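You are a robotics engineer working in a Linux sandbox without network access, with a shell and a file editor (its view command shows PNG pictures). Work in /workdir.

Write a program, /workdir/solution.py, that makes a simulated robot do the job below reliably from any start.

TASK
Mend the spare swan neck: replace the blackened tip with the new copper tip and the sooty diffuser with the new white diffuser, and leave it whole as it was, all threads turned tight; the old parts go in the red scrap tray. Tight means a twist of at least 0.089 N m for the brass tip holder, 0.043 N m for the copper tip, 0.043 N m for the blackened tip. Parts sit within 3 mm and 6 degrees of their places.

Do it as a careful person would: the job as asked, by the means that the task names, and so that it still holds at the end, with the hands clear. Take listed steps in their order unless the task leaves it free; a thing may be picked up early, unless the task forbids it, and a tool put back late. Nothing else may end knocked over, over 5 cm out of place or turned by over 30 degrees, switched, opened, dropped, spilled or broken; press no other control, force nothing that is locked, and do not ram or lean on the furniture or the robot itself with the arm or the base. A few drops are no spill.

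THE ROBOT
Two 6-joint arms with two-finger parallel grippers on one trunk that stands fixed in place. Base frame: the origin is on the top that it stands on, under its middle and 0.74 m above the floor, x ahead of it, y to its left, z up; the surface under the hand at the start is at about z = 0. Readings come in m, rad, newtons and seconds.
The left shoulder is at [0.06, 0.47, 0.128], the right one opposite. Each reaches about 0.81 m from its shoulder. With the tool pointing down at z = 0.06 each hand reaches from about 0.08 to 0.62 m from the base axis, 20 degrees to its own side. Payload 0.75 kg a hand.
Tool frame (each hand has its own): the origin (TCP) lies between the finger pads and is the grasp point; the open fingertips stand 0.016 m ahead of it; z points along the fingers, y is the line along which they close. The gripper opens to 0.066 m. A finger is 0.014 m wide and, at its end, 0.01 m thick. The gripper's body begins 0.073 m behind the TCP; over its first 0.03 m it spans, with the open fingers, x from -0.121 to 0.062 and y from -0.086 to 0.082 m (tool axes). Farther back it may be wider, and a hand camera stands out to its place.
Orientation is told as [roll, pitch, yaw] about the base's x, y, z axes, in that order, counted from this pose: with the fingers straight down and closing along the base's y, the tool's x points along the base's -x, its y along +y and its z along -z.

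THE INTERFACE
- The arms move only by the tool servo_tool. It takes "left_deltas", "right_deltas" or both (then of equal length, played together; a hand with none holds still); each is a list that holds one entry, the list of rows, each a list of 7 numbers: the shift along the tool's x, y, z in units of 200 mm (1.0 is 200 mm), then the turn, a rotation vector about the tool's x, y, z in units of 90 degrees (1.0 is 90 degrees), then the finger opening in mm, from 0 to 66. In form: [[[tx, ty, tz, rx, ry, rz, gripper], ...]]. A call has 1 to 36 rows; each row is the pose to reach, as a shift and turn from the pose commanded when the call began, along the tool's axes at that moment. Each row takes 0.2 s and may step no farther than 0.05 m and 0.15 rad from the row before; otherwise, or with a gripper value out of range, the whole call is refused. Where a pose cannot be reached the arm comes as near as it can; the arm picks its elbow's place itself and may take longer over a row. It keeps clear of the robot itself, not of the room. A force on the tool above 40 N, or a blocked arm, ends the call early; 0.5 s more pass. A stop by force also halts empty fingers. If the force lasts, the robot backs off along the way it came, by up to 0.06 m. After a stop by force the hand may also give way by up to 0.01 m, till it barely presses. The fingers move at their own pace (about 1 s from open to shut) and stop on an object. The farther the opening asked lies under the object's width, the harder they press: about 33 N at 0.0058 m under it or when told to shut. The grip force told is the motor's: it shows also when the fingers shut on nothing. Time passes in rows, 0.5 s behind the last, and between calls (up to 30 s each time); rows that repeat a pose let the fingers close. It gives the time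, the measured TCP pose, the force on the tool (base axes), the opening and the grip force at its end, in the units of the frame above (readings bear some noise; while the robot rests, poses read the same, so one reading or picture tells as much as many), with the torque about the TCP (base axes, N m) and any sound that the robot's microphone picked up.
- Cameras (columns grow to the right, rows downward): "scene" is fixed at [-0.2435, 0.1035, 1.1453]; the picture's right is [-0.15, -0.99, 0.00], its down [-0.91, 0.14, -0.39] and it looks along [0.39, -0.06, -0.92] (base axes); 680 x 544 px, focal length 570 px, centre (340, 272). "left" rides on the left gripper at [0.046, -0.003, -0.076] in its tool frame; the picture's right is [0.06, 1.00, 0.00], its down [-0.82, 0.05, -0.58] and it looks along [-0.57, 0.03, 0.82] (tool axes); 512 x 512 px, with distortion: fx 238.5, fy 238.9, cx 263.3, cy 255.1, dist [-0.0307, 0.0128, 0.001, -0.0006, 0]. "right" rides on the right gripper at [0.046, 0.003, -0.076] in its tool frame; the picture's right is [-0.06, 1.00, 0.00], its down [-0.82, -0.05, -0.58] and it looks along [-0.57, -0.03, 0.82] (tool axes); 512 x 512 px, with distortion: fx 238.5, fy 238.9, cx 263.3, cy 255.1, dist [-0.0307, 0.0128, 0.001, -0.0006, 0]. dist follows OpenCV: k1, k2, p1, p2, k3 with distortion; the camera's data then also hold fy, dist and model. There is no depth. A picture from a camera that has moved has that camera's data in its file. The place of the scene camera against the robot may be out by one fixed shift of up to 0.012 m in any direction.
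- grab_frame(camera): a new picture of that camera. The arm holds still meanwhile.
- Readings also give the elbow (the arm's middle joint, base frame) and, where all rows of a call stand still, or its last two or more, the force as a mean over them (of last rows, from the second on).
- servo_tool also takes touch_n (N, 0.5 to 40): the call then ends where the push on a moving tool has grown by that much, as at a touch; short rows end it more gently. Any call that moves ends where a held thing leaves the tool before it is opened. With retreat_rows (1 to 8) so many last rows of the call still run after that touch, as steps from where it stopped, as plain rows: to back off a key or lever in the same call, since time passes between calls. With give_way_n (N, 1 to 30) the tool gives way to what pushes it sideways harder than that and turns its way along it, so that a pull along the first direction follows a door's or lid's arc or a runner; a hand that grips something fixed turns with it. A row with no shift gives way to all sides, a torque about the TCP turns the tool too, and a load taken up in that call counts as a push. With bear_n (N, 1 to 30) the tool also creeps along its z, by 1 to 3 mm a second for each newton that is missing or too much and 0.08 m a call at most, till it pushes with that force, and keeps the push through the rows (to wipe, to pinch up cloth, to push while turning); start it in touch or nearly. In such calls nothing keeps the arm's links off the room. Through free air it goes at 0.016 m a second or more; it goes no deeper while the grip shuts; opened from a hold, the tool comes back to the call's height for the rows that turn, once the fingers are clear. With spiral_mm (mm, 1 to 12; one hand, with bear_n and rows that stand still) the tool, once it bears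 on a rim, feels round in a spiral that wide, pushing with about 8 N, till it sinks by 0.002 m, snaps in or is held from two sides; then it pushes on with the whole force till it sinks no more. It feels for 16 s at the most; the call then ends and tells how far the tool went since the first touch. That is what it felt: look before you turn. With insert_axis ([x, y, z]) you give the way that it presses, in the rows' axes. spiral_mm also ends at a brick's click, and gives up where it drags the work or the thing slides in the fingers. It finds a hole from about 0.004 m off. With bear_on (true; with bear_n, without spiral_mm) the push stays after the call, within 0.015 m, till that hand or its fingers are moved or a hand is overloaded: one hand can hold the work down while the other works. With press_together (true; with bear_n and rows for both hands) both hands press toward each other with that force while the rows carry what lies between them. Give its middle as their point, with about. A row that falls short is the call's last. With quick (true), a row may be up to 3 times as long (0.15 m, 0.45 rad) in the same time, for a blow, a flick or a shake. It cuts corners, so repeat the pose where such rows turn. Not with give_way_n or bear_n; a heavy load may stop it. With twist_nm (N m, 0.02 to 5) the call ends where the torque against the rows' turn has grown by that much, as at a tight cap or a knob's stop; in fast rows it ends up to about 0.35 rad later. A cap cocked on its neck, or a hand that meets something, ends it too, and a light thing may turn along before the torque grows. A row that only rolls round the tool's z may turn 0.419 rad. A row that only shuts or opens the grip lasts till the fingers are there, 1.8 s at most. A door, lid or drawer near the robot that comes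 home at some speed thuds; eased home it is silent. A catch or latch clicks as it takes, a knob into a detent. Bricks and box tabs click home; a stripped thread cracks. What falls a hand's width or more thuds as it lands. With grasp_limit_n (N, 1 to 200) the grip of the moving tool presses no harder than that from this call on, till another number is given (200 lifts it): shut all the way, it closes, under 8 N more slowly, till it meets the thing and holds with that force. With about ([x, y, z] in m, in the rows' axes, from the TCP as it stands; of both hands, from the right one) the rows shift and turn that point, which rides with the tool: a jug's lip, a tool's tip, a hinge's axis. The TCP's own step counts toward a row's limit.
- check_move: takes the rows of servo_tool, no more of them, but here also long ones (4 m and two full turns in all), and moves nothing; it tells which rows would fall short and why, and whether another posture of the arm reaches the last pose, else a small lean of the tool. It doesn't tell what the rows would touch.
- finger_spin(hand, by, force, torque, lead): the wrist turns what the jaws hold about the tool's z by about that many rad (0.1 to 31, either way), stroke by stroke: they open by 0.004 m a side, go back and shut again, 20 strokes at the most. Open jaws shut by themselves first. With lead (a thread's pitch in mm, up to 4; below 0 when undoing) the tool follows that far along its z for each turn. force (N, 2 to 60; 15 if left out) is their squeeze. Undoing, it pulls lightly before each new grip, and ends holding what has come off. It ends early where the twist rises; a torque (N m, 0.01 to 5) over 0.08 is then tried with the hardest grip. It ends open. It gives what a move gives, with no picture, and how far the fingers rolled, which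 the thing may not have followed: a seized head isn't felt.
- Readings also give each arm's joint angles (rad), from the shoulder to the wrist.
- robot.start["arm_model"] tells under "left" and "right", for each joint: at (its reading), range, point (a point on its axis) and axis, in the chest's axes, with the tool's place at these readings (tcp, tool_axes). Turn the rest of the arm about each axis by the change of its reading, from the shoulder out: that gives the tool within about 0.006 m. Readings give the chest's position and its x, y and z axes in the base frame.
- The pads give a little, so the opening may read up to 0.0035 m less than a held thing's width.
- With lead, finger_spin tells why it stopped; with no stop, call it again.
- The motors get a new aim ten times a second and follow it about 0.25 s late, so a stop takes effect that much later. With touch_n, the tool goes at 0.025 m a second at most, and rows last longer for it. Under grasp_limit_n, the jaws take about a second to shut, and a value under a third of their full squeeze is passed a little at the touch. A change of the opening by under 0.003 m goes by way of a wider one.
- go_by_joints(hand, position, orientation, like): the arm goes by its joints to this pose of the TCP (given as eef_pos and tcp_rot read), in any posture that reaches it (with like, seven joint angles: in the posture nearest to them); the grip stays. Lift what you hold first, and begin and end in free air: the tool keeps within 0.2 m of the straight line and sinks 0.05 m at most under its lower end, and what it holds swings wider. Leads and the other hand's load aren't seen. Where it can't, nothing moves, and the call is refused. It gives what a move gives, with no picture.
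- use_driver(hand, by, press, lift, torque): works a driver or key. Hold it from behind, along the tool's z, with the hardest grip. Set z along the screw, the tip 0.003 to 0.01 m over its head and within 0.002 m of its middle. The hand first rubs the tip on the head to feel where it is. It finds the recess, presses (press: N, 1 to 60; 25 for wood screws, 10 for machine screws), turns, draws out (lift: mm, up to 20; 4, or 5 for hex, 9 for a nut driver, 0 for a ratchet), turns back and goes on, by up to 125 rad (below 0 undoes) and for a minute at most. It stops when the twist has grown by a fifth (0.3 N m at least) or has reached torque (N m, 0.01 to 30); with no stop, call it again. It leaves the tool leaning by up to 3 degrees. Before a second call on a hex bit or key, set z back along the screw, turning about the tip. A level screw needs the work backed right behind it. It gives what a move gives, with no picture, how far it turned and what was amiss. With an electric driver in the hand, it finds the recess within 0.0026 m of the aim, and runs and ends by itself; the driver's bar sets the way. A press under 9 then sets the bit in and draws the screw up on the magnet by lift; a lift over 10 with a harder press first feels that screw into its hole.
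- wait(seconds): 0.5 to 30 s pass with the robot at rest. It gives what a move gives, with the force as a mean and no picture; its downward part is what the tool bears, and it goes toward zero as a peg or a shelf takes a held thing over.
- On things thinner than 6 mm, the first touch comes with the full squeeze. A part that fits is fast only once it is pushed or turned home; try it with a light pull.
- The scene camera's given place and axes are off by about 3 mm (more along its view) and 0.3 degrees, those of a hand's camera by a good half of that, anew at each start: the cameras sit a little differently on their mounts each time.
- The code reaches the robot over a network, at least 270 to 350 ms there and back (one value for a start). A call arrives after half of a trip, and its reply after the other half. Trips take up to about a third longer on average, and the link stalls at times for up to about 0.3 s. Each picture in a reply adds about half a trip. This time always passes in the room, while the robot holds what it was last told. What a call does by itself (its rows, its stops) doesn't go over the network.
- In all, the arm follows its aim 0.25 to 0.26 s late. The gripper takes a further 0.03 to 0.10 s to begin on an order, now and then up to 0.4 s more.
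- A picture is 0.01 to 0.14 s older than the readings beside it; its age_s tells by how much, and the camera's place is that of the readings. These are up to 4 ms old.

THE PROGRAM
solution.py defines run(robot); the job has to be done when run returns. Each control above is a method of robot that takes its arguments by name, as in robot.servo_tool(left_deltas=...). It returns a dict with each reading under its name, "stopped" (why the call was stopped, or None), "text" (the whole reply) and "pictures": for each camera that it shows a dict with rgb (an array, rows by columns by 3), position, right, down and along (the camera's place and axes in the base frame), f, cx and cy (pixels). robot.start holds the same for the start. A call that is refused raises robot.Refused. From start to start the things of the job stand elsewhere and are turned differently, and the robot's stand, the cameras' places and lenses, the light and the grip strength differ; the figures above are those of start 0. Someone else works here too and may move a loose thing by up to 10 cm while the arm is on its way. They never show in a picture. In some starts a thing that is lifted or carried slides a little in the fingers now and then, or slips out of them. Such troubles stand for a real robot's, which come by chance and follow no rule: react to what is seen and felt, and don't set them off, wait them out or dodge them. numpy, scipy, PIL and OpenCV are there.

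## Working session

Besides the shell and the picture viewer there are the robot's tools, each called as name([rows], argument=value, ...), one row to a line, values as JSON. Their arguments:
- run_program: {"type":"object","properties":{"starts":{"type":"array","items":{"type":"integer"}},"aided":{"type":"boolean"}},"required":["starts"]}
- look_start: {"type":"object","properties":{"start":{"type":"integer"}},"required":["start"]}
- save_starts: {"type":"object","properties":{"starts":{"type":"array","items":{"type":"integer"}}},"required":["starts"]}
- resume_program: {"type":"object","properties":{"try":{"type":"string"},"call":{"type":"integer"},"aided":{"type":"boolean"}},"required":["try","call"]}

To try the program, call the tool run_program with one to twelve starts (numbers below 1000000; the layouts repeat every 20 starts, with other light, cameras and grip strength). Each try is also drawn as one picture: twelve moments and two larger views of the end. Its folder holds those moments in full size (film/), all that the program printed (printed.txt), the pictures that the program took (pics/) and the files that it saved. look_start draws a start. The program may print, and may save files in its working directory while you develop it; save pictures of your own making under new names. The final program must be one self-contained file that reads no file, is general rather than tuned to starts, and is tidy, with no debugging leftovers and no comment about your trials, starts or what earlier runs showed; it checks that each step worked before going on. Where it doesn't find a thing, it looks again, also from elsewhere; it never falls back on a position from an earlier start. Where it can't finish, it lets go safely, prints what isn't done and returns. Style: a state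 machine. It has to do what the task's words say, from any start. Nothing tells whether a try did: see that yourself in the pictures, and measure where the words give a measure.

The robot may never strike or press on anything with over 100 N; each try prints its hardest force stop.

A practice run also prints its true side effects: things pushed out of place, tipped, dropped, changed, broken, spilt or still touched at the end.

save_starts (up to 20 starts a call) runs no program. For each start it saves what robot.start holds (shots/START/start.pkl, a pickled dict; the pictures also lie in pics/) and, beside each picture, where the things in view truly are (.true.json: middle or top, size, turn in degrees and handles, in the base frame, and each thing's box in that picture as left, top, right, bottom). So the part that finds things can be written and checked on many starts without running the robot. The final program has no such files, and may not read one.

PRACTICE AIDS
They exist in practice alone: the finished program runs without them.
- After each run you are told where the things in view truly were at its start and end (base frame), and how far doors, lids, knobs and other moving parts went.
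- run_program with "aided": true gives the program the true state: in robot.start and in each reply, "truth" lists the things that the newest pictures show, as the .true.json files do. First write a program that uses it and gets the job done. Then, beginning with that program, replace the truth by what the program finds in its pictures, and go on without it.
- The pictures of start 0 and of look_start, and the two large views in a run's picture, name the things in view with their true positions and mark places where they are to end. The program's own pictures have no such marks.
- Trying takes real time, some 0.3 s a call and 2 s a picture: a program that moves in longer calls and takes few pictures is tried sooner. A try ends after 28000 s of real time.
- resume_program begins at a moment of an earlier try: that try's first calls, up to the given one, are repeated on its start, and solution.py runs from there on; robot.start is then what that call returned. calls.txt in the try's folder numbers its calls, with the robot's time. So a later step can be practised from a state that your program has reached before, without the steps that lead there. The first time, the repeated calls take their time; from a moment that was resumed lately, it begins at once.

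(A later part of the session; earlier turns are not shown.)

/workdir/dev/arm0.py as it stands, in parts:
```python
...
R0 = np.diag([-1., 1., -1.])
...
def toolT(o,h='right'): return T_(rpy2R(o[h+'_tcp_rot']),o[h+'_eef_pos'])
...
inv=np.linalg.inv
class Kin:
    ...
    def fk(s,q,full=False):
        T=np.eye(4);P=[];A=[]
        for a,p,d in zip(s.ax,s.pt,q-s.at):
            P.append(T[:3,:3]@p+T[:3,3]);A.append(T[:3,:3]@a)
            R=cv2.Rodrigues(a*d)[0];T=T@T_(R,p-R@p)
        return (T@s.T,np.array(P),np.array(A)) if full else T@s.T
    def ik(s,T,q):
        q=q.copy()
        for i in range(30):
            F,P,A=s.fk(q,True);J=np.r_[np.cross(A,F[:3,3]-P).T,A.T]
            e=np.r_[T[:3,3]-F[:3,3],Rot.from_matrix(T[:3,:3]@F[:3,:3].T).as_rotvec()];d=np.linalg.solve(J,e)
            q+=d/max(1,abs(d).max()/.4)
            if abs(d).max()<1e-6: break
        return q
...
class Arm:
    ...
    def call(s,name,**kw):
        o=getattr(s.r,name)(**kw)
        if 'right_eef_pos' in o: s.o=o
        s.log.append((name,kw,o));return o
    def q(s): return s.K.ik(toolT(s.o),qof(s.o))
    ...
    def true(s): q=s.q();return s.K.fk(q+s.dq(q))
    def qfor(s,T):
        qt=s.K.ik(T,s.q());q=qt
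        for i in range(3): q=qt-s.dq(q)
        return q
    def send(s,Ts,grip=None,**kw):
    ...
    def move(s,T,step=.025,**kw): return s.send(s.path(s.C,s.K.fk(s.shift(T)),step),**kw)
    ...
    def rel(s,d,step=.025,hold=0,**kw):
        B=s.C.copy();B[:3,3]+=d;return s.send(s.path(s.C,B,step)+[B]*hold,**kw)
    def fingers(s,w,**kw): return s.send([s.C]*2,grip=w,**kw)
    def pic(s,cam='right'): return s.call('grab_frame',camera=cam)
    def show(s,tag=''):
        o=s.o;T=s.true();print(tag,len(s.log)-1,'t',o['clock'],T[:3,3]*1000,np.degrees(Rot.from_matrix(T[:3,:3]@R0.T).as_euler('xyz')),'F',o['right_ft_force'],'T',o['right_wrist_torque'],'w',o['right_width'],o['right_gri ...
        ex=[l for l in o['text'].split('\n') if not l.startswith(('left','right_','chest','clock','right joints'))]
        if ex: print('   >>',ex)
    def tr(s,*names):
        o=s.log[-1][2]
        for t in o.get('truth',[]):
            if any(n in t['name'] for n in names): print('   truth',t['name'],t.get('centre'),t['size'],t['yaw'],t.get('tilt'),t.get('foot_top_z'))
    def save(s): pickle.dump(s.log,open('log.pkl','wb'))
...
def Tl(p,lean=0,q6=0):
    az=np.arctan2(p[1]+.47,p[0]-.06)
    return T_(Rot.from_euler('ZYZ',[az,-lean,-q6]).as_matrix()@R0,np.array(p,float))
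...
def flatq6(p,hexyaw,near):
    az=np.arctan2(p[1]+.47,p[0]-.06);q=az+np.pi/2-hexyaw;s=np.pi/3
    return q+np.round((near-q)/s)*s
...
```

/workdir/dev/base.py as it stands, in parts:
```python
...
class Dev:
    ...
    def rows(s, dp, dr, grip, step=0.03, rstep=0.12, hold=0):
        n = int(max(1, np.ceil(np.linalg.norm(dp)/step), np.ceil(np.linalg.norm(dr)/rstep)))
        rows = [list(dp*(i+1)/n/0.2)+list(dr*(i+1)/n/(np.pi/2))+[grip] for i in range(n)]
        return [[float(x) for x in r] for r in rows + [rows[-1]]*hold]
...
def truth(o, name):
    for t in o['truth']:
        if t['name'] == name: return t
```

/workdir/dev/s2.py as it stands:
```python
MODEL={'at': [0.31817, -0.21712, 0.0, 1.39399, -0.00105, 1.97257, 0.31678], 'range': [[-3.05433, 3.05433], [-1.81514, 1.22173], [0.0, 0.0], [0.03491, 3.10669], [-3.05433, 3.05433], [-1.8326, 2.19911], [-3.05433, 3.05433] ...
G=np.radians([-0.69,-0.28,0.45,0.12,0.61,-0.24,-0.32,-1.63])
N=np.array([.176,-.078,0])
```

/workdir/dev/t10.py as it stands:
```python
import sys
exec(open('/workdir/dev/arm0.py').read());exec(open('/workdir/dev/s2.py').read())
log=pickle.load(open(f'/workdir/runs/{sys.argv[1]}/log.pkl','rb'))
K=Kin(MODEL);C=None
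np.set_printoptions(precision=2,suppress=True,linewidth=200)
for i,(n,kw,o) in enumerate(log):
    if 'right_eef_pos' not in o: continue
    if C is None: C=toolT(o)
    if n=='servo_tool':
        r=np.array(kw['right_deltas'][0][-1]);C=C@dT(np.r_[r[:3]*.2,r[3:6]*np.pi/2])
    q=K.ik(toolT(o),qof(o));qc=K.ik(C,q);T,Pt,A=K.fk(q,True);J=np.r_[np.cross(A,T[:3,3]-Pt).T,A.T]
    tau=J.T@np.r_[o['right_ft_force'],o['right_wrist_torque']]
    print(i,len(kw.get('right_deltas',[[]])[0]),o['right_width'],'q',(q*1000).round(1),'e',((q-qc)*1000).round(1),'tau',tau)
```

```bash
cd /workdir; sed -i "s/^    q=K.ik(toolT(o),qof(o));qc/    if o['stopped']: C=toolT(o)\n    q=K.ik(toolT(o),qof(o));qc/" dev/t10.py; python3 dev/t10.py 015_start2; python3 dev/t10.py 014_start2 | head -22
```

```text
0 0 0.0656 q [1296.1  176.1 1378.2   -1.9 1584.    -1.8] e [-0.  0. -0.  0.  0. -0.] tau [-0.1   0.08  0.88 -0.02  0.56 -0.02]
2 2 0.0297 q [1296.1  178.4 1375.5   -1.9 1584.5   -1.9] e [-0.1  2.2 -2.7  0.   0.5 -0.1] tau [-0.07  0.14  1.14  0.01  0.77  0.03]
3 1 0.0297 q [1297.2  177.9 1322.4   -1.9 1642.3  109.1] e [ 1.8  1.2  8.   0.1 -6.1 -8.1] tau [-0.52  0.05  0.93 -0.26  0.65 -0.02]
4 7 0.0297 q [1295.3  187.  1509.    -3.  1437.8  123.8] e [  1.8   2.5 -19.4  -0.9  14.2  -1.5] tau [ 0.3  -0.55 -0.32  0.17  0.12  0.02]
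5 2 0.0297 q [1294.7  190.3 1542.4   -1.6 1411.9  123.1] e [  1.2   5.6 -21.5  -0.6  18.2   4.4] tau [-0.12 -0.29 -0.2  -0.05  0.1  -0.  ]
6 9 0.0297 q [1295.2  183.5 1554.9   -5.  1394.5  113.2] e [  1.    2.  -11.   -3.7   4.8   0.4] tau [-0.23 -0.52 -0.26 -0.07  0.04  0.  ]
7 9 0.0297 q [1295.6  187.4 1541.8   -2.1 1411.5  117. ] e [  1.3   2.2 -13.7  -3.8   8.5   0.2] tau [-0.39 -0.61 -0.32 -0.2   0.17  0.01]
9 5 0.0297 q [1295.3  189.2 1541.     0.2 1412.3  118.4] e [  1.1   4.  -14.5  -1.6   9.2   1.6] tau [ 0.08 -0.23 -0.17 -0.01  0.01  0.01]
10 2 0.0139 q [1291.2  189.9 1540.3   -1.6 1414.4  117.5] e [ -3.1   4.7 -15.2  -3.3  11.4   0.8] tau [-0.64 -2.22 -1.24 -0.45  0.27 -0.03]
11 5 0.0139 q [1291.2  189.9 1540.3   -1.6 1414.4  117.5] e [ -3.1   4.7 -15.2  -3.3  11.4   0.8] tau [-0.89 -2.52 -1.05 -0.49  0.57  0.  ]
13 24 0.0139 q [1291.1  189.9 1540.3   -1.5 1414.5  149.5] e [ 0. -0.  0. -0. -0.  0.] tau [-0.11 -1.06 -1.1   0.11 -0.21  0.05]
14 5 0.0139 q [1291.1  189.9 1540.3   -1.5 1414.5  149.5] e [ 0. -0.  0.  0. -0.  0.] tau [-0.5  -0.75 -0.56 -0.23  0.1   0.01]
16 24 0.0139 q [1291.3  188.6 1542.1   -1.8 1412.   157.7] e [-0.  0.  0.  0. -0. -0.] tau [-0.05 -0.07 -0.26  0.01 -0.07  0.02]
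17 5 0.0139 q [1291.3  188.6 1542.1   -1.8 1412.   154.7] e [ 0. -0.  0. -0. -0. -3.] tau [ 0.27 -0.51 -0.53  0.17 -0.06  0.07]
19 2 0.0297 q [1291.3  188.6 1542.1   -1.8 1412.   148.7] e [ 0. -0.  0. -0. -0. -9.] tau [-0.37 -0.02 -0.38 -0.13 -0.23  0.02]
21 2 0.0297 q [1292.6  188.4 1498.3   -1.8 1467.7    8.9] e [-2.7  9.4  9.8  0.2 -4.3 -3.5] tau [-0.3   0.14  0.25 -0.18  0.08 -0.03]
22 6 0.0297 q [1294.1  188.3 1493.5   -1.7 1471.3 2340.4] e [ -0.8   9.6   4.5  -0.2   0.7 -22.6] tau [ 0.19  0.25  0.26  0.11  0.1  -0.  ]
23 1 0.0297 q [1294.2  188.1 1488.3   -1.4 1469.6 2373.5] e [ -1.5  19.2   6.8  -0.2  -3.4 -12.1] tau [-0.06  1.04  0.82  0.   -0.02 -0.02]
24 9 0.0297 q [1297.7  182.3 1484.2   -7.2 1475.3 2367.4] e [ 1.3 23.2  4.9 -5.9 -1.9 -7.6] tau [-0.06  0.51  0.38 -0.06 -0.07  0.  ]
25 9 0.0297 q [1291.3  179.2 1485.2    0.6 1473.8 2360.3] e [ -2.2  24.    4.1  -3.8  -1.8 -10.2] tau [ 0.03  0.75  0.25 -0.01 -0.29 -0.  ]
26 9 0.0297 q [1292.9  174.2 1491.7    2.7 1470.2 2361.7] e [ -4.2  19.8   9.7   0.4  -5.4 -11.5] tau [ 0.14  0.65  0.55  0.04 -0.03 -0.02]
27 2 0.0082 q [1291.4  174.2 1488.7    4.8 1469.6 2362. ] e [ -5.7  19.8   6.7   2.5  -6.  -11.2] tau [-0.37  2.18  0.25 -0.27 -1.01  0.01]
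28 16 0.0082 q [ 1293.3   172.3  1488.4    -4.3  1471.4 -2330.4] e [-4.  18.2  5.9 -5.5 -4.1  8. ] tau [-0.74  0.64 -0.95 -0.41 -1.05  0.04]
30 2 0.0303 q [ 1294.1   171.9  1489.2    -6.4  1470.2 -2340.4] e [-3.3 17.9  6.7 -7.5 -5.3 -2. ] tau [ 0.08 -0.43 -0.83  0.01 -0.3  -0.01]
31 12 0.0303 q [1295.5  170.9 1484.5    2.1 1477.2 2353.4] e [ -1.6  16.5   2.5  -0.3   1.5 -19.8] tau [-0.14  0.49  0.41 -0.08 -0.04 -0.02]
32 2 0.0082 q [1295.6  170.  1483.1   -0.9 1476.6 2360.8] e [ -1.5  15.6   1.1  -3.2   1.  -12.4] tau [-0.66 -0.13 -0.7  -0.31 -0.46  0.02]
33 16 0.0083 q [ 1293.3   168.   1482.2    -4.3  1477.5 -2339.5] e [-4.1 14.  -0.3 -5.5  2.  -1.1] tau [-0.51  0.39 -1.02 -0.32 -0.84  0.03]
35 2 0.0305 q [ 1293.    168.1  1482.1    -4.2  1477.5 -2346.8] e [-4.4 14.1 -0.4 -5.4  2.  -8.4] tau [-0.25  0.08 -0.21 -0.15 -0.13 -0.  ]
36 12 0.0305 q [1296.9  167.2 1483.9    2.8 1475.1 2354.8] e [ -0.2  12.8   1.9   0.4  -0.5 -18.4] tau [-0.05  0.17 -0.31 -0.01 -0.27 -0.01]
37 2 0.0085 q [1296.6  167.  1483.6   -0.9 1472.1 2361.8] e [ -0.5  12.6   1.6  -3.2  -3.5 -11.4] tau [-0.    0.26 -1.28 -0.   -1.03 -0.04]
38 16 0.0085 q [ 1292.2   165.1  1483.5    -5.1  1472.7 -2341.5] e [-5.2 11.1  1.  -6.3 -2.8 -3.1] tau [-0.97  0.4  -1.35 -0.47 -1.08  0.04]
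40 2 0.0306 q [ 1291.8   164.   1485.5    -5.   1470.5 -2347.9] e [-5.5  9.9  3.  -6.1 -5.  -9.5] tau [ 0.3  -0.08 -0.48  0.2  -0.24 -0.02]
41 12 0.0306 q [1297.3  165.3 1479.6    4.2 1480.  2352.1] e [  0.3  10.9  -2.4   1.9   4.3 -21. ] tau [-0.19 -0.2  -0.5  -0.14 -0.2  -0.03]
42 2 0.0084 q [1297.   163.9 1481.1   -2.4 1476.2 2364.3] e [-0.1  9.5 -0.9 -4.7  0.6 -8.8] tau [-0.43  0.33 -0.37 -0.2  -0.38  0.02]
43 16 0.0084 q [ 1291.8   160.7  1482.9    -1.7  1474.2 -2337.3] e [-5.6  6.6  0.4 -2.9 -1.3  1.1] tau [-0.59  0.95 -0.66 -0.32 -0.88 -0.03]
45 2 0.0308 q [ 1299.2   160.7  1482.2    -4.4  1474.9 -2341.7] e [ 1.8  6.7 -0.3 -5.6 -0.6 -3.3] tau [-0.13  0.47  0.35 -0.06 -0.07 -0.05]
46 12 0.0308 q [1298.3  159.4 1483.4    1.4 1473.6 2353.4] e [  1.2   5.    1.4  -0.9  -2.  -19.8] tau [-0.08  0.57  0.35 -0.07 -0.03 -0.02]
47 2 0.0082 q [1296.6  160.8 1480.4    0.3 1472.9 2365.8] e [-0.5  6.4 -1.6 -2.  -2.7 -7.4] tau [ 0.16  0.14 -0.73  0.07 -0.6  -0.01]
48 16 0.0082 q [ 1292.2   158.   1482.3    -4.7  1471.9 -2336.7] e [-5.2  4.  -0.2 -5.8 -3.6  1.7] tau [-0.73  0.4  -0.62 -0.41 -0.48 -0.  ]
50 2 0.0309 q [ 1296.3   158.   1480.9    -2.3  1473.9 -2345.8] e [-1.1  4.  -1.6 -3.4 -1.6 -7.4] tau [ 0.    0.02 -0.02 -0.04 -0.14 -0.  ]
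51 12 0.0309 q [1298.4  157.8 1481.8   -0.8 1477.4 2353.7] e [  1.4   3.4  -0.2  -3.1   1.8 -19.5] tau [ 0.12  0.61  0.91  0.01  0.24 -0.03]
52 2 0.0087 q [1296.6  158.  1481.6   -2.4 1474.6 2361. ] e [ -0.5   3.6  -0.4  -4.7  -1.  -12.2] tau [ 0.02  0.17 -0.4  -0.   -0.36 -0.04]
53 16 0.0087 q [ 1293.9   157.4  1480.9    -3.8  1480.1 -2339.1] e [-3.5  3.4 -1.5 -4.9  4.6 -0.7] tau [-0.63  0.02  0.1  -0.36  0.1  -0.  ]
55 2 0.0304 q [ 1296.9   157.1  1481.1    -1.5  1479.5 -2346.3] e [-0.5  3.  -1.4 -2.7  4.  -7.9] tau [-0.36 -0.16 -0.01 -0.13  0.11  0.02]
56 12 0.0304 q [1297.9  157.5 1483.2   -0.2 1475.6 2358.1] e [  0.8   3.1   1.2  -2.5  -0.  -15. ] tau [ 0.15  0.3  -0.09  0.07 -0.25 -0.02]
57 2 0.0083 q [1297.3  157.7 1482.6    0.4 1476.7 2362.5] e [  0.2   3.3   0.6  -1.9   1.1 -10.7] tau [-0.06  0.42  0.22 -0.02 -0.07  0.01]
58 16 0.0083 q [ 1293.4   156.5  1483.3    -3.2  1476.6 -2335.6] e [-4.   2.4  0.8 -4.4  1.1  2.8] tau [-0.47  0.07 -0.27 -0.28 -0.18  0.02]
60 6 0.0083 q [ 1295.4   157.7  1461.2    -2.1  1506.7 -2346.6] e [-2.   5.3  9.8 -3.3 -1.6 -8.3] tau [-0.22  0.59  0.9  -0.13  0.27 -0.03]
0 0 0.0082 q [ 1297.9   167.8  1462.8     0.9  1492.9 -2792.3] e [-0.  0. -0.  0. -0.  0.] tau [0.12 0.14 0.32 0.07 0.06 0.03]
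1 4 0.0082 q [ 1298.3   167.9  1364.8     0.4  1595.1 -2791.9] e [ 0.4  1.2  0.7 -0.5  2.6  0.4] tau [ 0.53  1.04  0.75  0.25 -0.09  0.02]
2 7 0.0082 q [1297.1  165.8 1365.4   -1.8 1595.2  -12.9] e [ -1.1  -1.7   2.2  -2.9   0.8 -12. ] tau [-0.44  1.03  0.57 -0.25 -0.22 -0.  ]
4 1 0.0081 q [1297.6  166.4 1320.2   -2.1 1640.9   10.6] e [ -0.7 -13.2   9.3  -3.   -6.8  -4.9] tau [ 0.27  0.47  0.92  0.14  0.39 -0.03]
5 9 0.0081 q [1453.9  609.8  805.8   -7.1 1332.8   12.7] e [  0.  -20.   -0.3  -8.   17.9   4.4] tau [0.15 0.74 1.49 0.08 1.23 0.02]
8 10 0.0081 q [1453.8  739.8 1048.1   -0.8  939.6    1.2] e [ -3.7 -19.5 -18.9  -6.7  23.3   2.1] tau [ 0.1  -0.66 -0.61 -0.01 -0.21 -0.02]
10 11 0.0083 q [1456.7  770.3 1123.6   -1.6  841.5   -3.8] e [ 0.  0. -0. -0.  0.  0.] tau [-0.27  0.3   0.96 -0.01  0.6   0.02]
14 2 0.0254 q [1457.4  772.  1112.5   -3.   856.9   -0.4] e [  0.7   1.7 -11.1  -1.4  15.5   3.4] tau [-0.65  0.78  1.55 -0.2   0.89 -0.04]
16 7 0.0254 q [1456.   656.   808.8   -1.6 1304.6   -1.4] e [  3.4  41.  -17.7  -0.9  11.9  -1.5] tau [ 0.2   1.31  0.8   0.01  0.09 -0.04]
18 9 0.0254 q [1318.9  166.5 1303.8    1.7 1646.1   13.1] e [  7.4  33.1 -31.8   2.8  10.8   8.1] tau [-0.1  -0.33 -1.5   0.02 -1.08  0.01]
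20 6 0.0254 q [1309.5  156.9 1489.2    2.1 1496.4   -4.6] e [  2.1  16.  -28.    6.9  26.9   0. ] tau [ 0.12 -0.07 -0.74  0.1  -0.44 -0.01]
22 6 0.0254 q [1308.3  156.5 1495.4   -2.9 1487.  2351.6] e [  1.4  15.9 -22.2   1.4  19.1  -8.2] tau [-0.1  -0.31 -1.14 -0.04 -0.61  0.02]
23 3 0.0254 q [1311.7  161.6 1549.7   -1.9 1405.  2369.2] e [ -1.3  -5.7 -25.7   1.   22.4  -1.9] tau [-0.   -0.57 -0.7  -0.03 -0.12 -0.  ]
24 9 0.0254 q [1316.6  179.5 1557.4   -4.5 1396.4 2363.4] e [  0.9  -9.5 -21.5  -2.   17.1  -1.4] tau [-0.36 -0.36 -0.55 -0.21 -0.11 -0.02]
26 2 0.0154 q [1315.9  180.3 1558.4   -5.2 1391.1 2365. ] e [  0.3  -8.7 -20.5  -2.8  11.8   0.1] tau [-1.11 -2.6  -1.94 -0.51 -0.    0.04]
27 16 0.0002 q [1330.3  178.6 1563.7   18.8 1424.9  399.5] e [ 0. -0.  0.  0. -0. -0.] tau [1.61 0.41 2.19 0.76 1.3  0.01]
29 2 0.0299 q [1333.8  177.8 1568.7   19.3 1429.2  404.9] e [ 3.6 -0.7  4.9  0.6  4.3  5.4] tau [ 0.14  0.29  0.46  0.08  0.28 -0.01]
30 12 0.0301 q [1329.1  178.  1551.5   18.5 1411.3 3034.3] e [   -1.3    -0.1   -12.9     0.8   -13.1 -2077.5] tau [ 0.99 -1.31 -3.76  0.36 -2.05 -0.21]
31 2 0.0001 q [1318.7  177.2 1553.3   17.1 1402.8 3053. ] e [  -11.7    -0.9   -11.1    -0.7   -21.6 -2058.9] tau [ 0.31  0.93 -2.59  0.11 -2.53 -0.05]
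32 16 0.0001 q [ 1323.5   165.1  1563.7    11.4  1444.6 -1636.2] e [   -6.7   -13.5    -0.     -7.4    19.7 -2035.7] tau [-0.35 -5.09  1.12 -0.02  3.55  0.1 ]
34 2 0.0276 q [ 1324.1   151.2  1566.     16.7  1476.8 -1643.4] e [   -6.2   -27.4     2.2    -2.     51.8 -2042.9] tau [ 0.22 -3.4   2.06  0.25  3.36  0.05]
35 12 0.0301 q [1319.1  171.2 1558.1   13.6 1419.8 3049.2] e [  -11.3    -6.9    -6.2    -4.1    -4.6 -2062.7] tau [ 0.01 -0.35  0.25 -0.01  0.28 -0.  ]
```

```bash
cd /workdir; cat >> dev/arm0.py <<'EOF'
def _send(s,Ts,grip=None,**kw):
    if grip is not None: s.grip=grip
    while Ts:
        part,Ts=Ts[:36],Ts[36:];rows=[]
        for T in part:
            D=inv(s.C)@T;rows.append([float(x) for x in np.r_[D[:3,3]/.2,Rot.from_matrix(D[:3,:3]).as_rotvec()/(np.pi/2),s.grip]])
        A=s.C;o=s.call('servo_tool',right_deltas=[rows],**kw);s.C=part[-1]
        if o['stopped']:
            M=toolT(o)
            if "row's line" in o['stopped']:
                k=int(o['stopped'].split('row ')[1].split()[0])-1;B=part[k];A=part[k-1] if k else A
                d=B[:3,3]-A[:3,3];d/=np.linalg.norm(d)+1e-12;s.C=B.copy();s.C[:3,3]+=d*((M[:3,3]-B[:3,3])@d)
            else: s.C=M
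            break
    return o
Arm.send=_send
EM=np.array([0,3,-1,0,0,0])*1e-3
def _mid(s): return s.K.fk(s.q()-EM)
Arm.mid=_mid
def _centre(s): return s.send([s.mid()])
Arm.centre=_centre
def _steps(s,n,ang,*names):
    out=[]
    for k in range(n):
        s.roll(ang,rate=.02,hold=3);t=[s.o['right_wrist_torque'][2]]+[s.call('wait',seconds=.5)['right_wrist_torque'][2] for i in range(2)];out.append(np.mean(t));print('   ',t,end='');s.yw(*names)
    return out
Arm.steps=_steps
def _undo(s,name,ang,n0,n1=12,wide=30):
    for k in range(n1):
        s.fingers(0)
        z0=s.true()[2,3]
        s.roll(-ang,rate=.3);s.show('rolled');s.yw('brass','black')
        if s.o['stopped']: return
        if k>=n0:
          z1=s.true()[2,3];C=s.C;s.rel([0,0,.014],step=.002,touch_n=3);s.show('pull')
          print('rise',(z1-z0)*1000,(s.true()[2,3]-z1)*1000)
          if not s.o['stopped']: return True
          s.centre()
        s.fingers(wide);s.roll(ang,rate=.4)
Arm.undo=_undo
EOF
cat dev/arm0.py dev/s2.py - > solution.py <<'EOF'
def run(robot):
    a=Arm(robot,MODEL,G);a.pic()
    n=N;a.fingers(30)
    q6=flatq6(n,np.radians(-143),0)
    a.move(Tl([n[0],n[1],.24],0,q6));a.move(Tl([n[0],n[1],.17],0,q6),step=.01)
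    a.go(Tl([n[0],n[1],.167],0,q6),n=3);a.centre();a.show('centred')
    a.fingers(0);a.show('grip');a.yw('brass')
    a.steps(4,.06,'brass')
    a.fingers(30);a.yw('brass')
    a.move(Tl([n[0],n[1],.187],0,0));a.rollto(2.36,rate=.4)
    a.go(Tl([n[0],n[1],.189],0,2.36),n=3,way=(0,0,1));a.centre()
    if not a.undo('black',4.712,6): return a.save()
    a.rel([0,0,.03],step=.01);a.rollto(0,rate=.4);a.pic()
    p=a.true()[:3,3]
    a.move(Tl([p[0],p[1],.24]))
    a.move(Tl([.137,.12,.2],.4))
    a.move(Tl([.137,.14,.06],.4),step=.015)
    a.move(Tl([.137,.14,.015],.4),step=.005,touch_n=3);a.show('touch')
    a.fingers(25)
    a.move(Tl([.137,.12,.2],.4))
    a.move(Tl([n[0],n[1],.24]));a.pic();a.tr('brass')
    n=a.truth('brass');q6=flatq6(n,a.tyaw('brass'),2.45)
    a.rollto(q6,rate=.4);a.move(Tl([n[0],n[1],.17],0,q6),step=.01)
    a.go(Tl([n[0],n[1],.167],0,q6),n=3);a.centre();a.fingers(0);a.show('grip')
    a.steps(5,-.06,'brass');a.fingers(30);a.roll(.3,rate=.3)
    a.save()
EOF
```

```text
(no output)
```

resume_program(try="008_start2", call=40, aided=true)

```text
start 2: the program ran to its end; ended at 280 s after 118 calls; force stops 0; side effects: none; picture: runs/016_start2/film.png
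truly, at the start (base frame, m): swan neck holder middle [0.197, -0.062, 0.075], turned -143.0 degrees; white diffuser middle [0.168, -0.227, 0.028], turned -92.0 degrees; copper tip middle [0.087, -0.198, 0.015], turned -148.0 degrees; nickel gas shroud middle [0.176, -0.078, 0.154], turned -143.0 degrees; blackened tip middle [0.176, -0.078, 0.179], turned -143.0 degrees; red scrap tray top [0.137, 0.149, 0.004], turned -69.0 degrees; spares board middle [0.167, -0.255, 0.013], turned -92.0 degrees; neck leaflet middle [0.449, -0.071, 0.133], turned -101.0 degrees
truly, at the end (base frame, m): swan neck holder middle [0.197, -0.062, 0.075], turned -143.0 degrees; brass tip holder middle [0.176, -0.078, 0.157], turned -153.0 degrees; copper tip middle [0.087, -0.198, 0.015], turned -148.0 degrees; nickel gas shroud middle [0.294, -0.268, 0.042], turned -145.0 degrees; blackened tip middle [0.322, 0.135, 0.005], turned 46.0 degrees; sooty diffuser middle [0.176, -0.078, 0.136], turned -143.0 degrees; red scrap tray top [0.137, 0.149, 0.004], turned -69.0 degrees; spares board middle [0.167, -0.255, 0.013], turned -92.0 degrees; red scrap tray middle [0.137, 0.149, 0.014], turned -69.0 degrees; neck leaflet middle [0.449, -0.071, 0.133], turned -101.0 degrees
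2 33.0 None
  roll -134.2 Tz -0.02 w 0.0082 [] [('brass', [0.176, -0.078, 0.157], -155.0, 0), ('black', [0.175, -0.078, 0.183], 8.0, 0)]
rolled 68 t 194.6 [177.8 -78.6 190.1] [  -0.1    0.  -152.6] F [1.2, 1.4, 0.8] T [-0.08, 0.01, 0.01] w 0.0084 32.8 None
  roll -134.0 Tz 0.01 w 0.0084 [] [('brass', [0.176, -0.078, 0.157], -155.0, 0), ('black', [0.176, -0.078, 0.183], -82.0, 0)]
pull 70 t 196.9 [177.3 -79.5 193.1] [   0.1   -0.2 -152.2] F [-1.1, -1.1, -0.5] T [0.01, -0.03, -0.01] w 0.0084 32.9 stopped in row 5 (right hand): the force on the tool changed by as much as was asked; the commanded pose now lies on the row's line, as far along as the tool got
   >> ["stopped in row 5 (right hand): the force on the tool changed by as much as was asked; the commanded pose now lies on the row's line, as far along as the tool got"]
rise -0.005409582882920372 3.0068083526846867
rolled 75 t 208.8 [176.8 -78.3 195.2] [   0.4   -0.3 -152.8] F [-0.1, -0.3, 0.8] T [0.01, 0.01, -0.01] w 0.0 23.4 None
  roll -133.6 Tz -0.01 w 0.0 [] [('brass', [0.176, -0.078, 0.157], -155.0, 0), ('black', [0.322, 0.135, 0.005], 46.0, 90)]
pull 77 t 211.8 [176.5 -78.5 206.3] [   0.4   -0.5 -152.3] F [-1.6, -2.8, -0.6] T [0.14, 0.01, 0.0] w 0.0 23.3 None
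rise -0.19874161445695981 11.110687154547854
touch 84 t 225.4 [136.  139.4  22.7] [ -0.1 -22.8  83. ] F [-0.3, -0.7, -0.3] T [0.07, 0.0, 0.0] w 0.0 23.5 stopped in row 10 (right hand): the force on the tool changed by as much as was asked; the commanded pose now lies on the row's line, as far along as the tool got
   >> ["stopped in row 10 (right hand): the force on the tool changed by as much as was asked; the commanded pose now lies on the row's line, as far along as the tool got"]
   truth brass tip holder [0.176, -0.078, 0.157] [0.015, 0.017, 0.026] -155.0 0 [0.144, 0.17]
  go [ 0.8 -0.4 -1.5 -0.2  0.1  0.4]
grip 96 t 249.7 [175.9 -76.7 178.7] [ -0.3  -0.4 -64.7] F [0.6, -3.4, 0.0] T [0.2, -0.07, 0.0] w 0.0123 32.7 None
    [-0.1, -0.03, -0.04]  roll 135.4 Tz -0.04 w 0.0123 [] [('brass', [0.176, -0.078, 0.157], -155.0, 0)]
    [-0.1, -0.05, -0.01]  roll 131.7 Tz -0.01 w 0.0122 [] [('brass', [0.176, -0.078, 0.157], -154.0, 0)]
    [-0.04, -0.07, -0.04]  roll 128.3 Tz -0.04 w 0.0122 [] [('brass', [0.176, -0.078, 0.157], -154.0, 0)]
    [-0.04, -0.04, -0.06]  roll 124.9 Tz -0.06 w 0.0122 [] [('brass', [0.176, -0.078, 0.157], -154.0, 0)]
    [-0.14, -0.07, -0.05]  roll 121.8 Tz -0.05 w 0.0122 [] [('brass', [0.176, -0.078, 0.157], -153.0, 0)]
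```

```bash
cd /workdir; cut -c1-180 runs/016_start2/printed.txt | grep -v '>>' | head -32; tail -n 22 runs/016_start2/calls.txt | tr '\n' ';'
```

```text
  go [-1.7  1.   1.  -0.   0.1 -0.1]
centred 9 t 78.9 [173.1 -77.2 167.5] [ 0.1  0.2 66.9] F [-0.9, -4.0, -1.9] T [0.13, -0.02, -0.01] w 0.0297 0.2 None
grip 10 t 80.6 [177.2 -78.8 167.7] [-0.5  0.4 66.6] F [2.4, -5.1, 0.2] T [0.19, -0.05, 0.04] w 0.0136 32.5 None
  roll 7.2 Tz 0.04 w 0.0136 [] [('brass', [0.176, -0.078, 0.157], -143.0, 0)]
    [0.05, 0.08, 0.08]  roll 10.2 Tz 0.08 w 0.0136 [] [('brass', [0.176, -0.078, 0.157], -146.0, 0)]
    [0.13, 0.12, 0.05]  roll 13.6 Tz 0.05 w 0.0136 [] [('brass', [0.176, -0.078, 0.157], -149.0, 0)]
    [0.16, 0.11, 0.07]  roll 16.7 Tz 0.07 w 0.0136 [] [('brass', [0.176, -0.078, 0.157], -152.0, 0)]
    [0.18, 0.13, 0.12]  roll 20.3 Tz 0.12 w 0.0136 [] [('brass', [0.176, -0.078, 0.157], -155.0, 0)]
  roll 20.3 Tz 0.0 w 0.0294 [] [('brass', [0.176, -0.078, 0.157], -155.0, 0)]
  go [ 0.  -1.6 -0.3  0.3  0.2 -0.1]
rolled 38 t 124.8 [177.3 -79.  190.9] [  -0.1    0.  -152.7] F [0.7, 1.4, 2.7] T [-0.12, -0.05, 0.01] w 0.0087 33.2 None
  roll -134.0 Tz 0.01 w 0.0087 [] [('brass', [0.176, -0.078, 0.157], -155.0, 0), ('black', [0.176, -0.078, 0.18], 105.0, 0)]
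rolled 43 t 136.5 [177.8 -78.7 191. ] [  -0.1    0.2 -152.9] F [1.6, 1.1, 3.2] T [-0.1, -0.02, -0.03] w 0.0087 33.3 None
  roll -133.7 Tz -0.03 w 0.0087 [] [('brass', [0.176, -0.078, 0.157], -155.0, 0), ('black', [0.176, -0.078, 0.181], 11.0, 0)]
rolled 48 t 148.2 [177.7 -78.6 191.1] [  -0.2    0.1 -152.6] F [0.5, -0.1, 4.0] T [-0.18, -0.02, -0.04] w 0.0084 32.5 None
  roll -134.0 Tz -0.04 w 0.0084 [] [('brass', [0.176, -0.078, 0.157], -155.0, 0), ('black', [0.176, -0.078, 0.181], -81.0, 0)]
rolled 53 t 159.6 [178.  -78.5 190.8] [  -0.1    0.2 -152.5] F [2.3, 1.5, 3.2] T [-0.09, -0.05, -0.02] w 0.0086 33.3 None
  roll -134.1 Tz -0.02 w 0.0086 [] [('brass', [0.176, -0.078, 0.157], -155.0, 0), ('black', [0.176, -0.078, 0.182], -171.0, 0)]
rolled 58 t 171.5 [177.5 -78.8 190.5] [  -0.1    0.1 -152.8] F [1.8, 1.9, 6.1] T [-0.14, -0.01, -0.01] w 0.0087 32.8 None
  roll -133.7 Tz -0.01 w 0.0087 [] [('brass', [0.176, -0.078, 0.157], -155.0, 0), ('black', [0.176, -0.078, 0.183], 98.0, 0)]
rolled 63 t 183.0 [176.9 -78.8 190.2] [  -0.1   -0.1 -152.4] F [1.6, 0.7, 1.1] T [-0.11, 0.0, -0.02] w 0.0082 33.0 None
  roll -134.2 Tz -0.02 w 0.0082 [] [('brass', [0.176, -0.078, 0.157], -155.0, 0), ('black', [0.175, -0.078, 0.183], 8.0, 0)]
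rolled 68 t 194.6 [177.8 -78.6 190.1] [  -0.1    0.  -152.6] F [1.2, 1.4, 0.8] T [-0.08, 0.01, 0.01] w 0.0084 32.8 None
  roll -134.0 Tz 0.01 w 0.0084 [] [('brass', [0.176, -0.078, 0.157], -155.0, 0), ('black', [0.176, -0.078, 0.183], -82.0, 0)]
pull 70 t 196.9 [177.3 -79.5 193.1] [   0.1   -0.2 -152.2] F [-1.1, -1.1, -0.5] T [0.01, -0.03, -0.01] w 0.0084 32.9 stopped in row 5 (right hand): the force on the tool changed by
rise -0.005409582882920372 3.0068083526846867
rolled 75 t 208.8 [176.8 -78.3 195.2] [   0.4   -0.3 -152.8] F [-0.1, -0.3, 0.8] T [0.01, 0.01, -0.01] w 0.0 23.4 None
  roll -133.6 Tz -0.01 w 0.0 [] [('brass', [0.176, -0.078, 0.157], -155.0, 0), ('black', [0.322, 0.135, 0.005], 46.0, 90)]
pull 77 t 211.8 [176.5 -78.5 206.3] [   0.4   -0.5 -152.3] F [-1.6, -2.8, -0.6] T [0.14, 0.01, 0.0] w 0.0 23.3 None
rise -0.19874161445695981 11.110687154547854
touch 84 t 225.4 [136.  139.4  22.7] [ -0.1 -22.8  83. ] F [-0.3, -0.7, -0.3] T [0.07, 0.0, 0.0] w 0.0 23.5 stopped in row 10 (right hand): the force on the tool changed by as much
   truth brass tip holder [0.176, -0.078, 0.157] [0.015, 0.017, 0.026] -155.0 0 [0.144, 0.17]
137 251.7 s servo_tool;138 253.0 s wait;139 254.4 s wait;140 254.7 s grab_frame;141 256.9 s servo_tool;142 258.3 s wait;143 259.6 s wait;144 260.0 s grab_frame;145 262.2 s servo_tool;146 263.5 s wait;147 264.9 s wait;148 265.3 s grab_frame;149 267.5 s servo_tool;150 268.9 s wait;151 270.3 s wait;152 270.7 s grab_frame;153 272.9 s servo_tool;154 274.2 s wait;155 275.6 s wait;156 275.9 s grab_frame;157 278.4 s servo_tool;158 279.7 s servo_tool;
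```

```bash
cd /workdir; sed -n 106,112p runs/016_start2/calls.txt; cat >> dev/arm0.py <<'EOF'
def _jgo(s,q):
    T=s.K.fk(q);like=list(map(float,np.insert(q,2,0)))
    o=s.call('go_by_joints',hand='right',position=list(map(float,T[:3,3])),orientation=list(map(float,Rot.from_matrix(T[:3,:3]@R0.T).as_euler('xyz'))),like=like);s.C=T;return o
Arm.jgo=_jgo
def _e(s): return (s.q()-s.K.ik(s.C,s.q()))*1000
Arm.e=_e
EOF
cat dev/arm0.py dev/s2.py - > solution.py <<'EOF'
def run(robot):
    a=Arm(robot,MODEL,G);a.show('s')
    a.jgo(a.q());a.show('sync');print(a.e(),a.o['text'])
    for k in range(3):
        a.rel([0,0,.004],step=.002);a.show('pull');print(a.e())
    a.rel([0,0,.02],step=.01);print(a.e())
    for z,q6 in ((.24,0),(.22,0),(.21,0),(.22,1),(.23,1),(.228,1),(.21,-1)):
        a.jgo(a.qfor(Tl([.176,-.078,z],0,q6)));a.show('j');print(a.e())
    a.jgo(a.qfor(Tl([.176,-.078,.24],0,0)))
    a.jgo(a.qfor(Tl([.137,.12,.2],.4)));a.show('j');print(a.e())
    a.move(Tl([.137,.14,.06],.4),step=.015);print(a.e())
    a.move(Tl([.137,.14,.015],.4),step=.005,touch_n=5);a.show('touch');print(a.e())
    a.fingers(25);print(a.e())
    a.move(Tl([.137,.12,.2],.4));print(a.e())
    a.move(Tl([.176,-.078,.24]));print(a.e())
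    a.rel([0,0,-.03],step=.01);print(a.e());a.rel([0,0,.03],step=.01);print(a.e())
    a.jgo(a.q());print(a.e())
    a.rel([0,0,-.03],step=.01);print(a.e());a.rel([0,0,.03],step=.01);print(a.e())
    a.save()
EOF
```

```text
106 188.9 s servo_tool
107 190.5 s servo_tool
108 194.6 s servo_tool
109 195.0 s grab_frame
110 196.9 s servo_tool
111 198.0 s servo_tool
112 199.6 s servo_tool
```

resume_program(try="016_start2", call=109, aided=true)

```text
start 2: the program ran to its end; ended at 232 s after 24 calls; force stops 0; side effects: none; picture: runs/017_start2/film.png
truly, at the start (base frame, m): swan neck holder middle [0.197, -0.062, 0.075], turned -143.0 degrees; white diffuser middle [0.168, -0.227, 0.028], turned -92.0 degrees; copper tip middle [0.087, -0.198, 0.015], turned -148.0 degrees; nickel gas shroud middle [0.176, -0.078, 0.154], turned -143.0 degrees; blackened tip middle [0.176, -0.078, 0.179], turned -143.0 degrees; red scrap tray top [0.137, 0.149, 0.004], turned -69.0 degrees; spares board middle [0.167, -0.255, 0.013], turned -92.0 degrees; neck leaflet middle [0.449, -0.071, 0.133], turned -101.0 degrees
truly, at the end (base frame, m): swan neck holder middle [0.197, -0.062, 0.075], turned -143.0 degrees; white diffuser middle [0.168, -0.227, 0.028], turned -92.0 degrees; brass tip holder middle [0.176, -0.078, 0.157], turned -155.0 degrees; copper tip middle [0.087, -0.198, 0.015], turned -148.0 degrees; blackened tip middle [0.128, 0.136, 0.009], turned 174.0 degrees; sooty diffuser middle [0.176, -0.078, 0.136], turned -143.0 degrees; red scrap tray top [0.137, 0.149, 0.004], turned -69.0 degrees; spares board middle [0.167, -0.255, 0.013], turned -92.0 degrees; neck leaflet middle [0.449, -0.071, 0.133], turned -101.0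 degrees; red scrap tray middle [0.137, 0.149, 0.014], turned -69.0 degrees

chest axes: [[1.0, 0.0, 0.0], [0.0, 1.0, 0.0], [0.0, 0.0, 1.0]]
pull 2 t 192.3 [177.4 -78.9 189.4] [   0.1   -0.3 -152.2] F [0.8, 0.2, 0.6] T [0.19, -0.08, -0.05] w 0.0083 32.9 None
[-0.3  5.1  6.4  0.1 -5.8 -2.3]
pull 3 t 193.8 [177.4 -79.4 191.4] [   0.3   -0.5 -152.2] F [-1.1, -3.2, -0.4] T [0.12, -0.04, -0.03] w 0.0083 32.6 None
[-0.6  6.7 11.2  0.1 -8.  -2.6]
pull 4 t 195.3 [177.  -80.9 193.4] [   0.6   -0.8 -152.3] F [-0.1, -2.8, -1.5] T [0.15, -0.04, -0.02] w 0.0083 33.1 None
[-1.1  7.  17.5  0.9 -6.9 -2.2]
[-0.1  8.7 16.5  0.3 -5.4 -1.2]
j 6 t 199.3 [177.3 -79.2 234.8] [ 0.   0.8 73.8] F [-1.5, -3.8, -1.6] T [0.1, -0.03, 0.0] w 0.0083 33.2 None
[-3.8  6.2  9.1  0.  -0.5 -8. ]
j 7 t 200.5 [177.2 -78.6 217.1] [ 0.   0.8 73.8] F [0.6, 0.4, 1.3] T [-0.07, 0.02, -0.02] w 0.0083 33.2 None
[-3.2  9.5 -3.1  0.1  8.4 -7.3]
j 8 t 201.6 [177.5 -78.9 206.8] [ 0.   1.  73.7] F [0.2, 2.1, 1.7] T [-0.09, 0.03, 0.0] w 0.0083 33.1 None
[-4.2 10.3 -3.3  0.   9.7 -8.2]
j 9 t 203.4 [175.8 -78.8 211.8] [-0.9  0.6 16.7] F [-0.7, -3.5, -0.9] T [0.05, -0.06, 0.03] w 0.0083 32.5 None
[-0.3  9.7 14.3  0.4 -5.6 -8.4]
j 10 t 204.5 [175.6 -78.5 222.8] [-0.8  0.6 16.6] F [-0.7, -2.7, -1.0] T [0.07, -0.04, -0.01] w 0.0083 32.8 None
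[ 0.1  9.2 11.6  0.9 -3.3 -6. ]
j 11 t 205.6 [175.8 -78.4 223.2] [-0.8  0.6 16.6] F [-1.2, -1.0, -2.0] T [-0.03, -0.02, 0.0] w 0.0083 33.0 None
[-0.3 10.1  2.4  0.9  5.  -6.4]
j 12 t 208.2 [176.5 -77.5 205.2] [  0.7   0.4 130.5] F [0.0, 0.9, 1.4] T [-0.14, -0.01, 0.02] w 0.0083 32.9 None
[-1.5 12.4 -0.8  1.2  2.6  4.5]
j 14 t 211.6 [138.3 116.3 190.4] [ -0.1 -21.2  82.7] F [-0.2, -4.6, -2.6] T [-0.14, -0.01, -0.05] w 0.0083 33.4 None
[-3.1  6.  14.3  0.4 10.  -4.7]
[-0.8 10.9 -5.  -2.3 11.6  2.7]
touch 16 t 217.4 [135.1 139.3  23.3] [  0.1 -22.8  83.2] F [0.3, -3.0, -0.5] T [0.11, -0.01, -0.02] w 0.0083 33.3 stopped in row 10 (right hand): the force on the tool changed by as much as was asked; the commanded pose now lies on the row's line, as far along as the tool got
   >> ["stopped in row 10 (right hand): the force on the tool changed by as much as was asked; the commanded pose now lies on the row's line, as far along as the tool got"]
[ 0.6 -0.3 -5.6  3.7 25.1 -6.2]
[  0.6   0.4 -13.8   5.3  40.5  -5.4]
[ -1.2  59.4 -69.5   5.6  60.6  -9.8]
[  3.8  47.8 -70.7   2.2  53.3   4.8]
[  2.3  40.2 -66.    0.5  66.2   3. ]
[  2.2  37.8 -57.6   2.4  55.1   3.1]
[-0.9  3.5 -0.1  0.1  0.6 -0.8]
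[-1.2  7.1 -0.4  0.2  4.3  0.7]
[-0.7  7.2  9.6  0.2 -3.7 -0.7]
```

```bash
cd /workdir; cut -c1-220 runs/017_start2/printed.txt | grep -v '^left' | head -30
```

```text
s 0 t 189.6 [177.4 -78.9 189.4] [  -0.1   -0.1 -152.4] F [0.3, -1.2, 1.1] T [0.1, -0.05, -0.03] w 0.0083 32.8 None
   >> ['taken']
sync 1 t 191.0 [177.4 -78.9 189.4] [  -0.1   -0.2 -152.2] F [-0.2, -0.6, 6.5] T [0.01, 0.01, 0.02] w 0.0083 32.4 None
[-0.9  1.  -1.4  1.4  1.8 -3.1] clock: 191.0
right_eef_pos: [0.1738, -0.0753, 0.1863]
right_tcp_rot: [-0.002, 0.0, -2.649]
right_ft_force: [-0.2, -0.6, 6.5]
right_wrist_torque: [0.01, 0.01, 0.02]
right_width: 0.0083
right_grip_force: 32.4
right_joint angles: [1.29, 0.178, 0.0, 1.484, 0.0, 1.478, -2.344]
right_elbow: [0.0916, -0.365, 0.4151]
chest position: [-0.0, 0.0002, 0.1281]
chest axes: [[1.0, 0.0, 0.0], [0.0, 1.0, 0.0], [0.0, 0.0, 1.0]]
pull 2 t 192.3 [177.4 -78.9 189.4] [   0.1   -0.3 -152.2] F [0.8, 0.2, 0.6] T [0.19, -0.08, -0.05] w 0.0083 32.9 None
[-0.3  5.1  6.4  0.1 -5.8 -2.3]
pull 3 t 193.8 [177.4 -79.4 191.4] [   0.3   -0.5 -152.2] F [-1.1, -3.2, -0.4] T [0.12, -0.04, -0.03] w 0.0083 32.6 None
[-0.6  6.7 11.2  0.1 -8.  -2.6]
pull 4 t 195.3 [177.  -80.9 193.4] [   0.6   -0.8 -152.3] F [-0.1, -2.8, -1.5] T [0.15, -0.04, -0.02] w 0.0083 33.1 None
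[-1.1  7.  17.5  0.9 -6.9 -2.2]
[-0.1  8.7 16.5  0.3 -5.4 -1.2]
j 6 t 199.3 [177.3 -79.2 234.8] [ 0.   0.8 73.8] F [-1.5, -3.8, -1.6] T [0.1, -0.03, 0.0] w 0.0083 33.2 None
[-3.8  6.2  9.1  0.  -0.5 -8. ]
j 7 t 200.5 [177.2 -78.6 217.1] [ 0.   0.8 73.8] F [0.6, 0.4, 1.3] T [-0.07, 0.02, -0.02] w 0.0083 33.2 None
[-3.2  9.5 -3.1  0.1  8.4 -7.3]
j 8 t 201.6 [177.5 -78.9 206.8] [ 0.   1.  73.7] F [0.2, 2.1, 1.7] T [-0.09, 0.03, 0.0] w 0.0083 33.1 None
[-4.2 10.3 -3.3  0.   9.7 -8.2]
j 9 t 203.4 [175.8 -78.8 211.8] [-0.9  0.6 16.7] F [-0.7, -3.5, -0.9] T [0.05, -0.06, 0.03] w 0.0083 32.5 None
[-0.3  9.7 14.3  0.4 -5.6 -8.4]
j 10 t 204.5 [175.6 -78.5 222.8] [-0.8  0.6 16.6] F [-0.7, -2.7, -1.0] T [0.07, -0.04, -0.01] w 0.0083 32.8 None
```

```bash
cd /workdir; cat dev/arm0.py - > solution.py <<'EOF'
def run(robot):
    a=Arm(robot,robot.start['arm_model']['right'],np.zeros(8))
    q0=a.qfor(Tl([.25,-.37,.17],0,0));q0[1:5]=a.qfor(Tl([.06+.42*np.cos(.1),-.47+.42*np.sin(.1),.17],0,0))[1:5];q0[0]=-.1
    a.jgo(q0+[0,-.2,0,0,0,0]);a.jgo(q0);D=[]
    amp=np.array([15,45,30,15,18,18])*1e-3
    seq=np.r_[np.linspace(0,1,9)[1:],np.linspace(1,-1,17)[1:],np.linspace(-1,1,17)[1:],np.linspace(1,0,9)[1:]]
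    for f in seq:
        qc=q0+amp*f;a.send([a.K.fk(qc)]*2);D.append(np.r_[qc-q0,a.q()-q0,a.o['right_ft_force'],a.o['right_wrist_torque']])
    rng=np.random.default_rng(0)
    for k in range(40):
        qc=q0+amp*rng.uniform(-1,1,6);a.send([a.K.fk(qc)]*2);D.append(np.r_[qc-q0,a.q()-q0,a.o['right_ft_force'],a.o['right_wrist_torque']])
    for k in range(6):
        a.call('wait',seconds=3);D.append(np.r_[qc-q0,a.q()-q0,a.o['right_ft_force'],a.o['right_wrist_torque']])
    np.save('D.npy',np.array(D));a.save()
EOF
```

```text
(no output)
```

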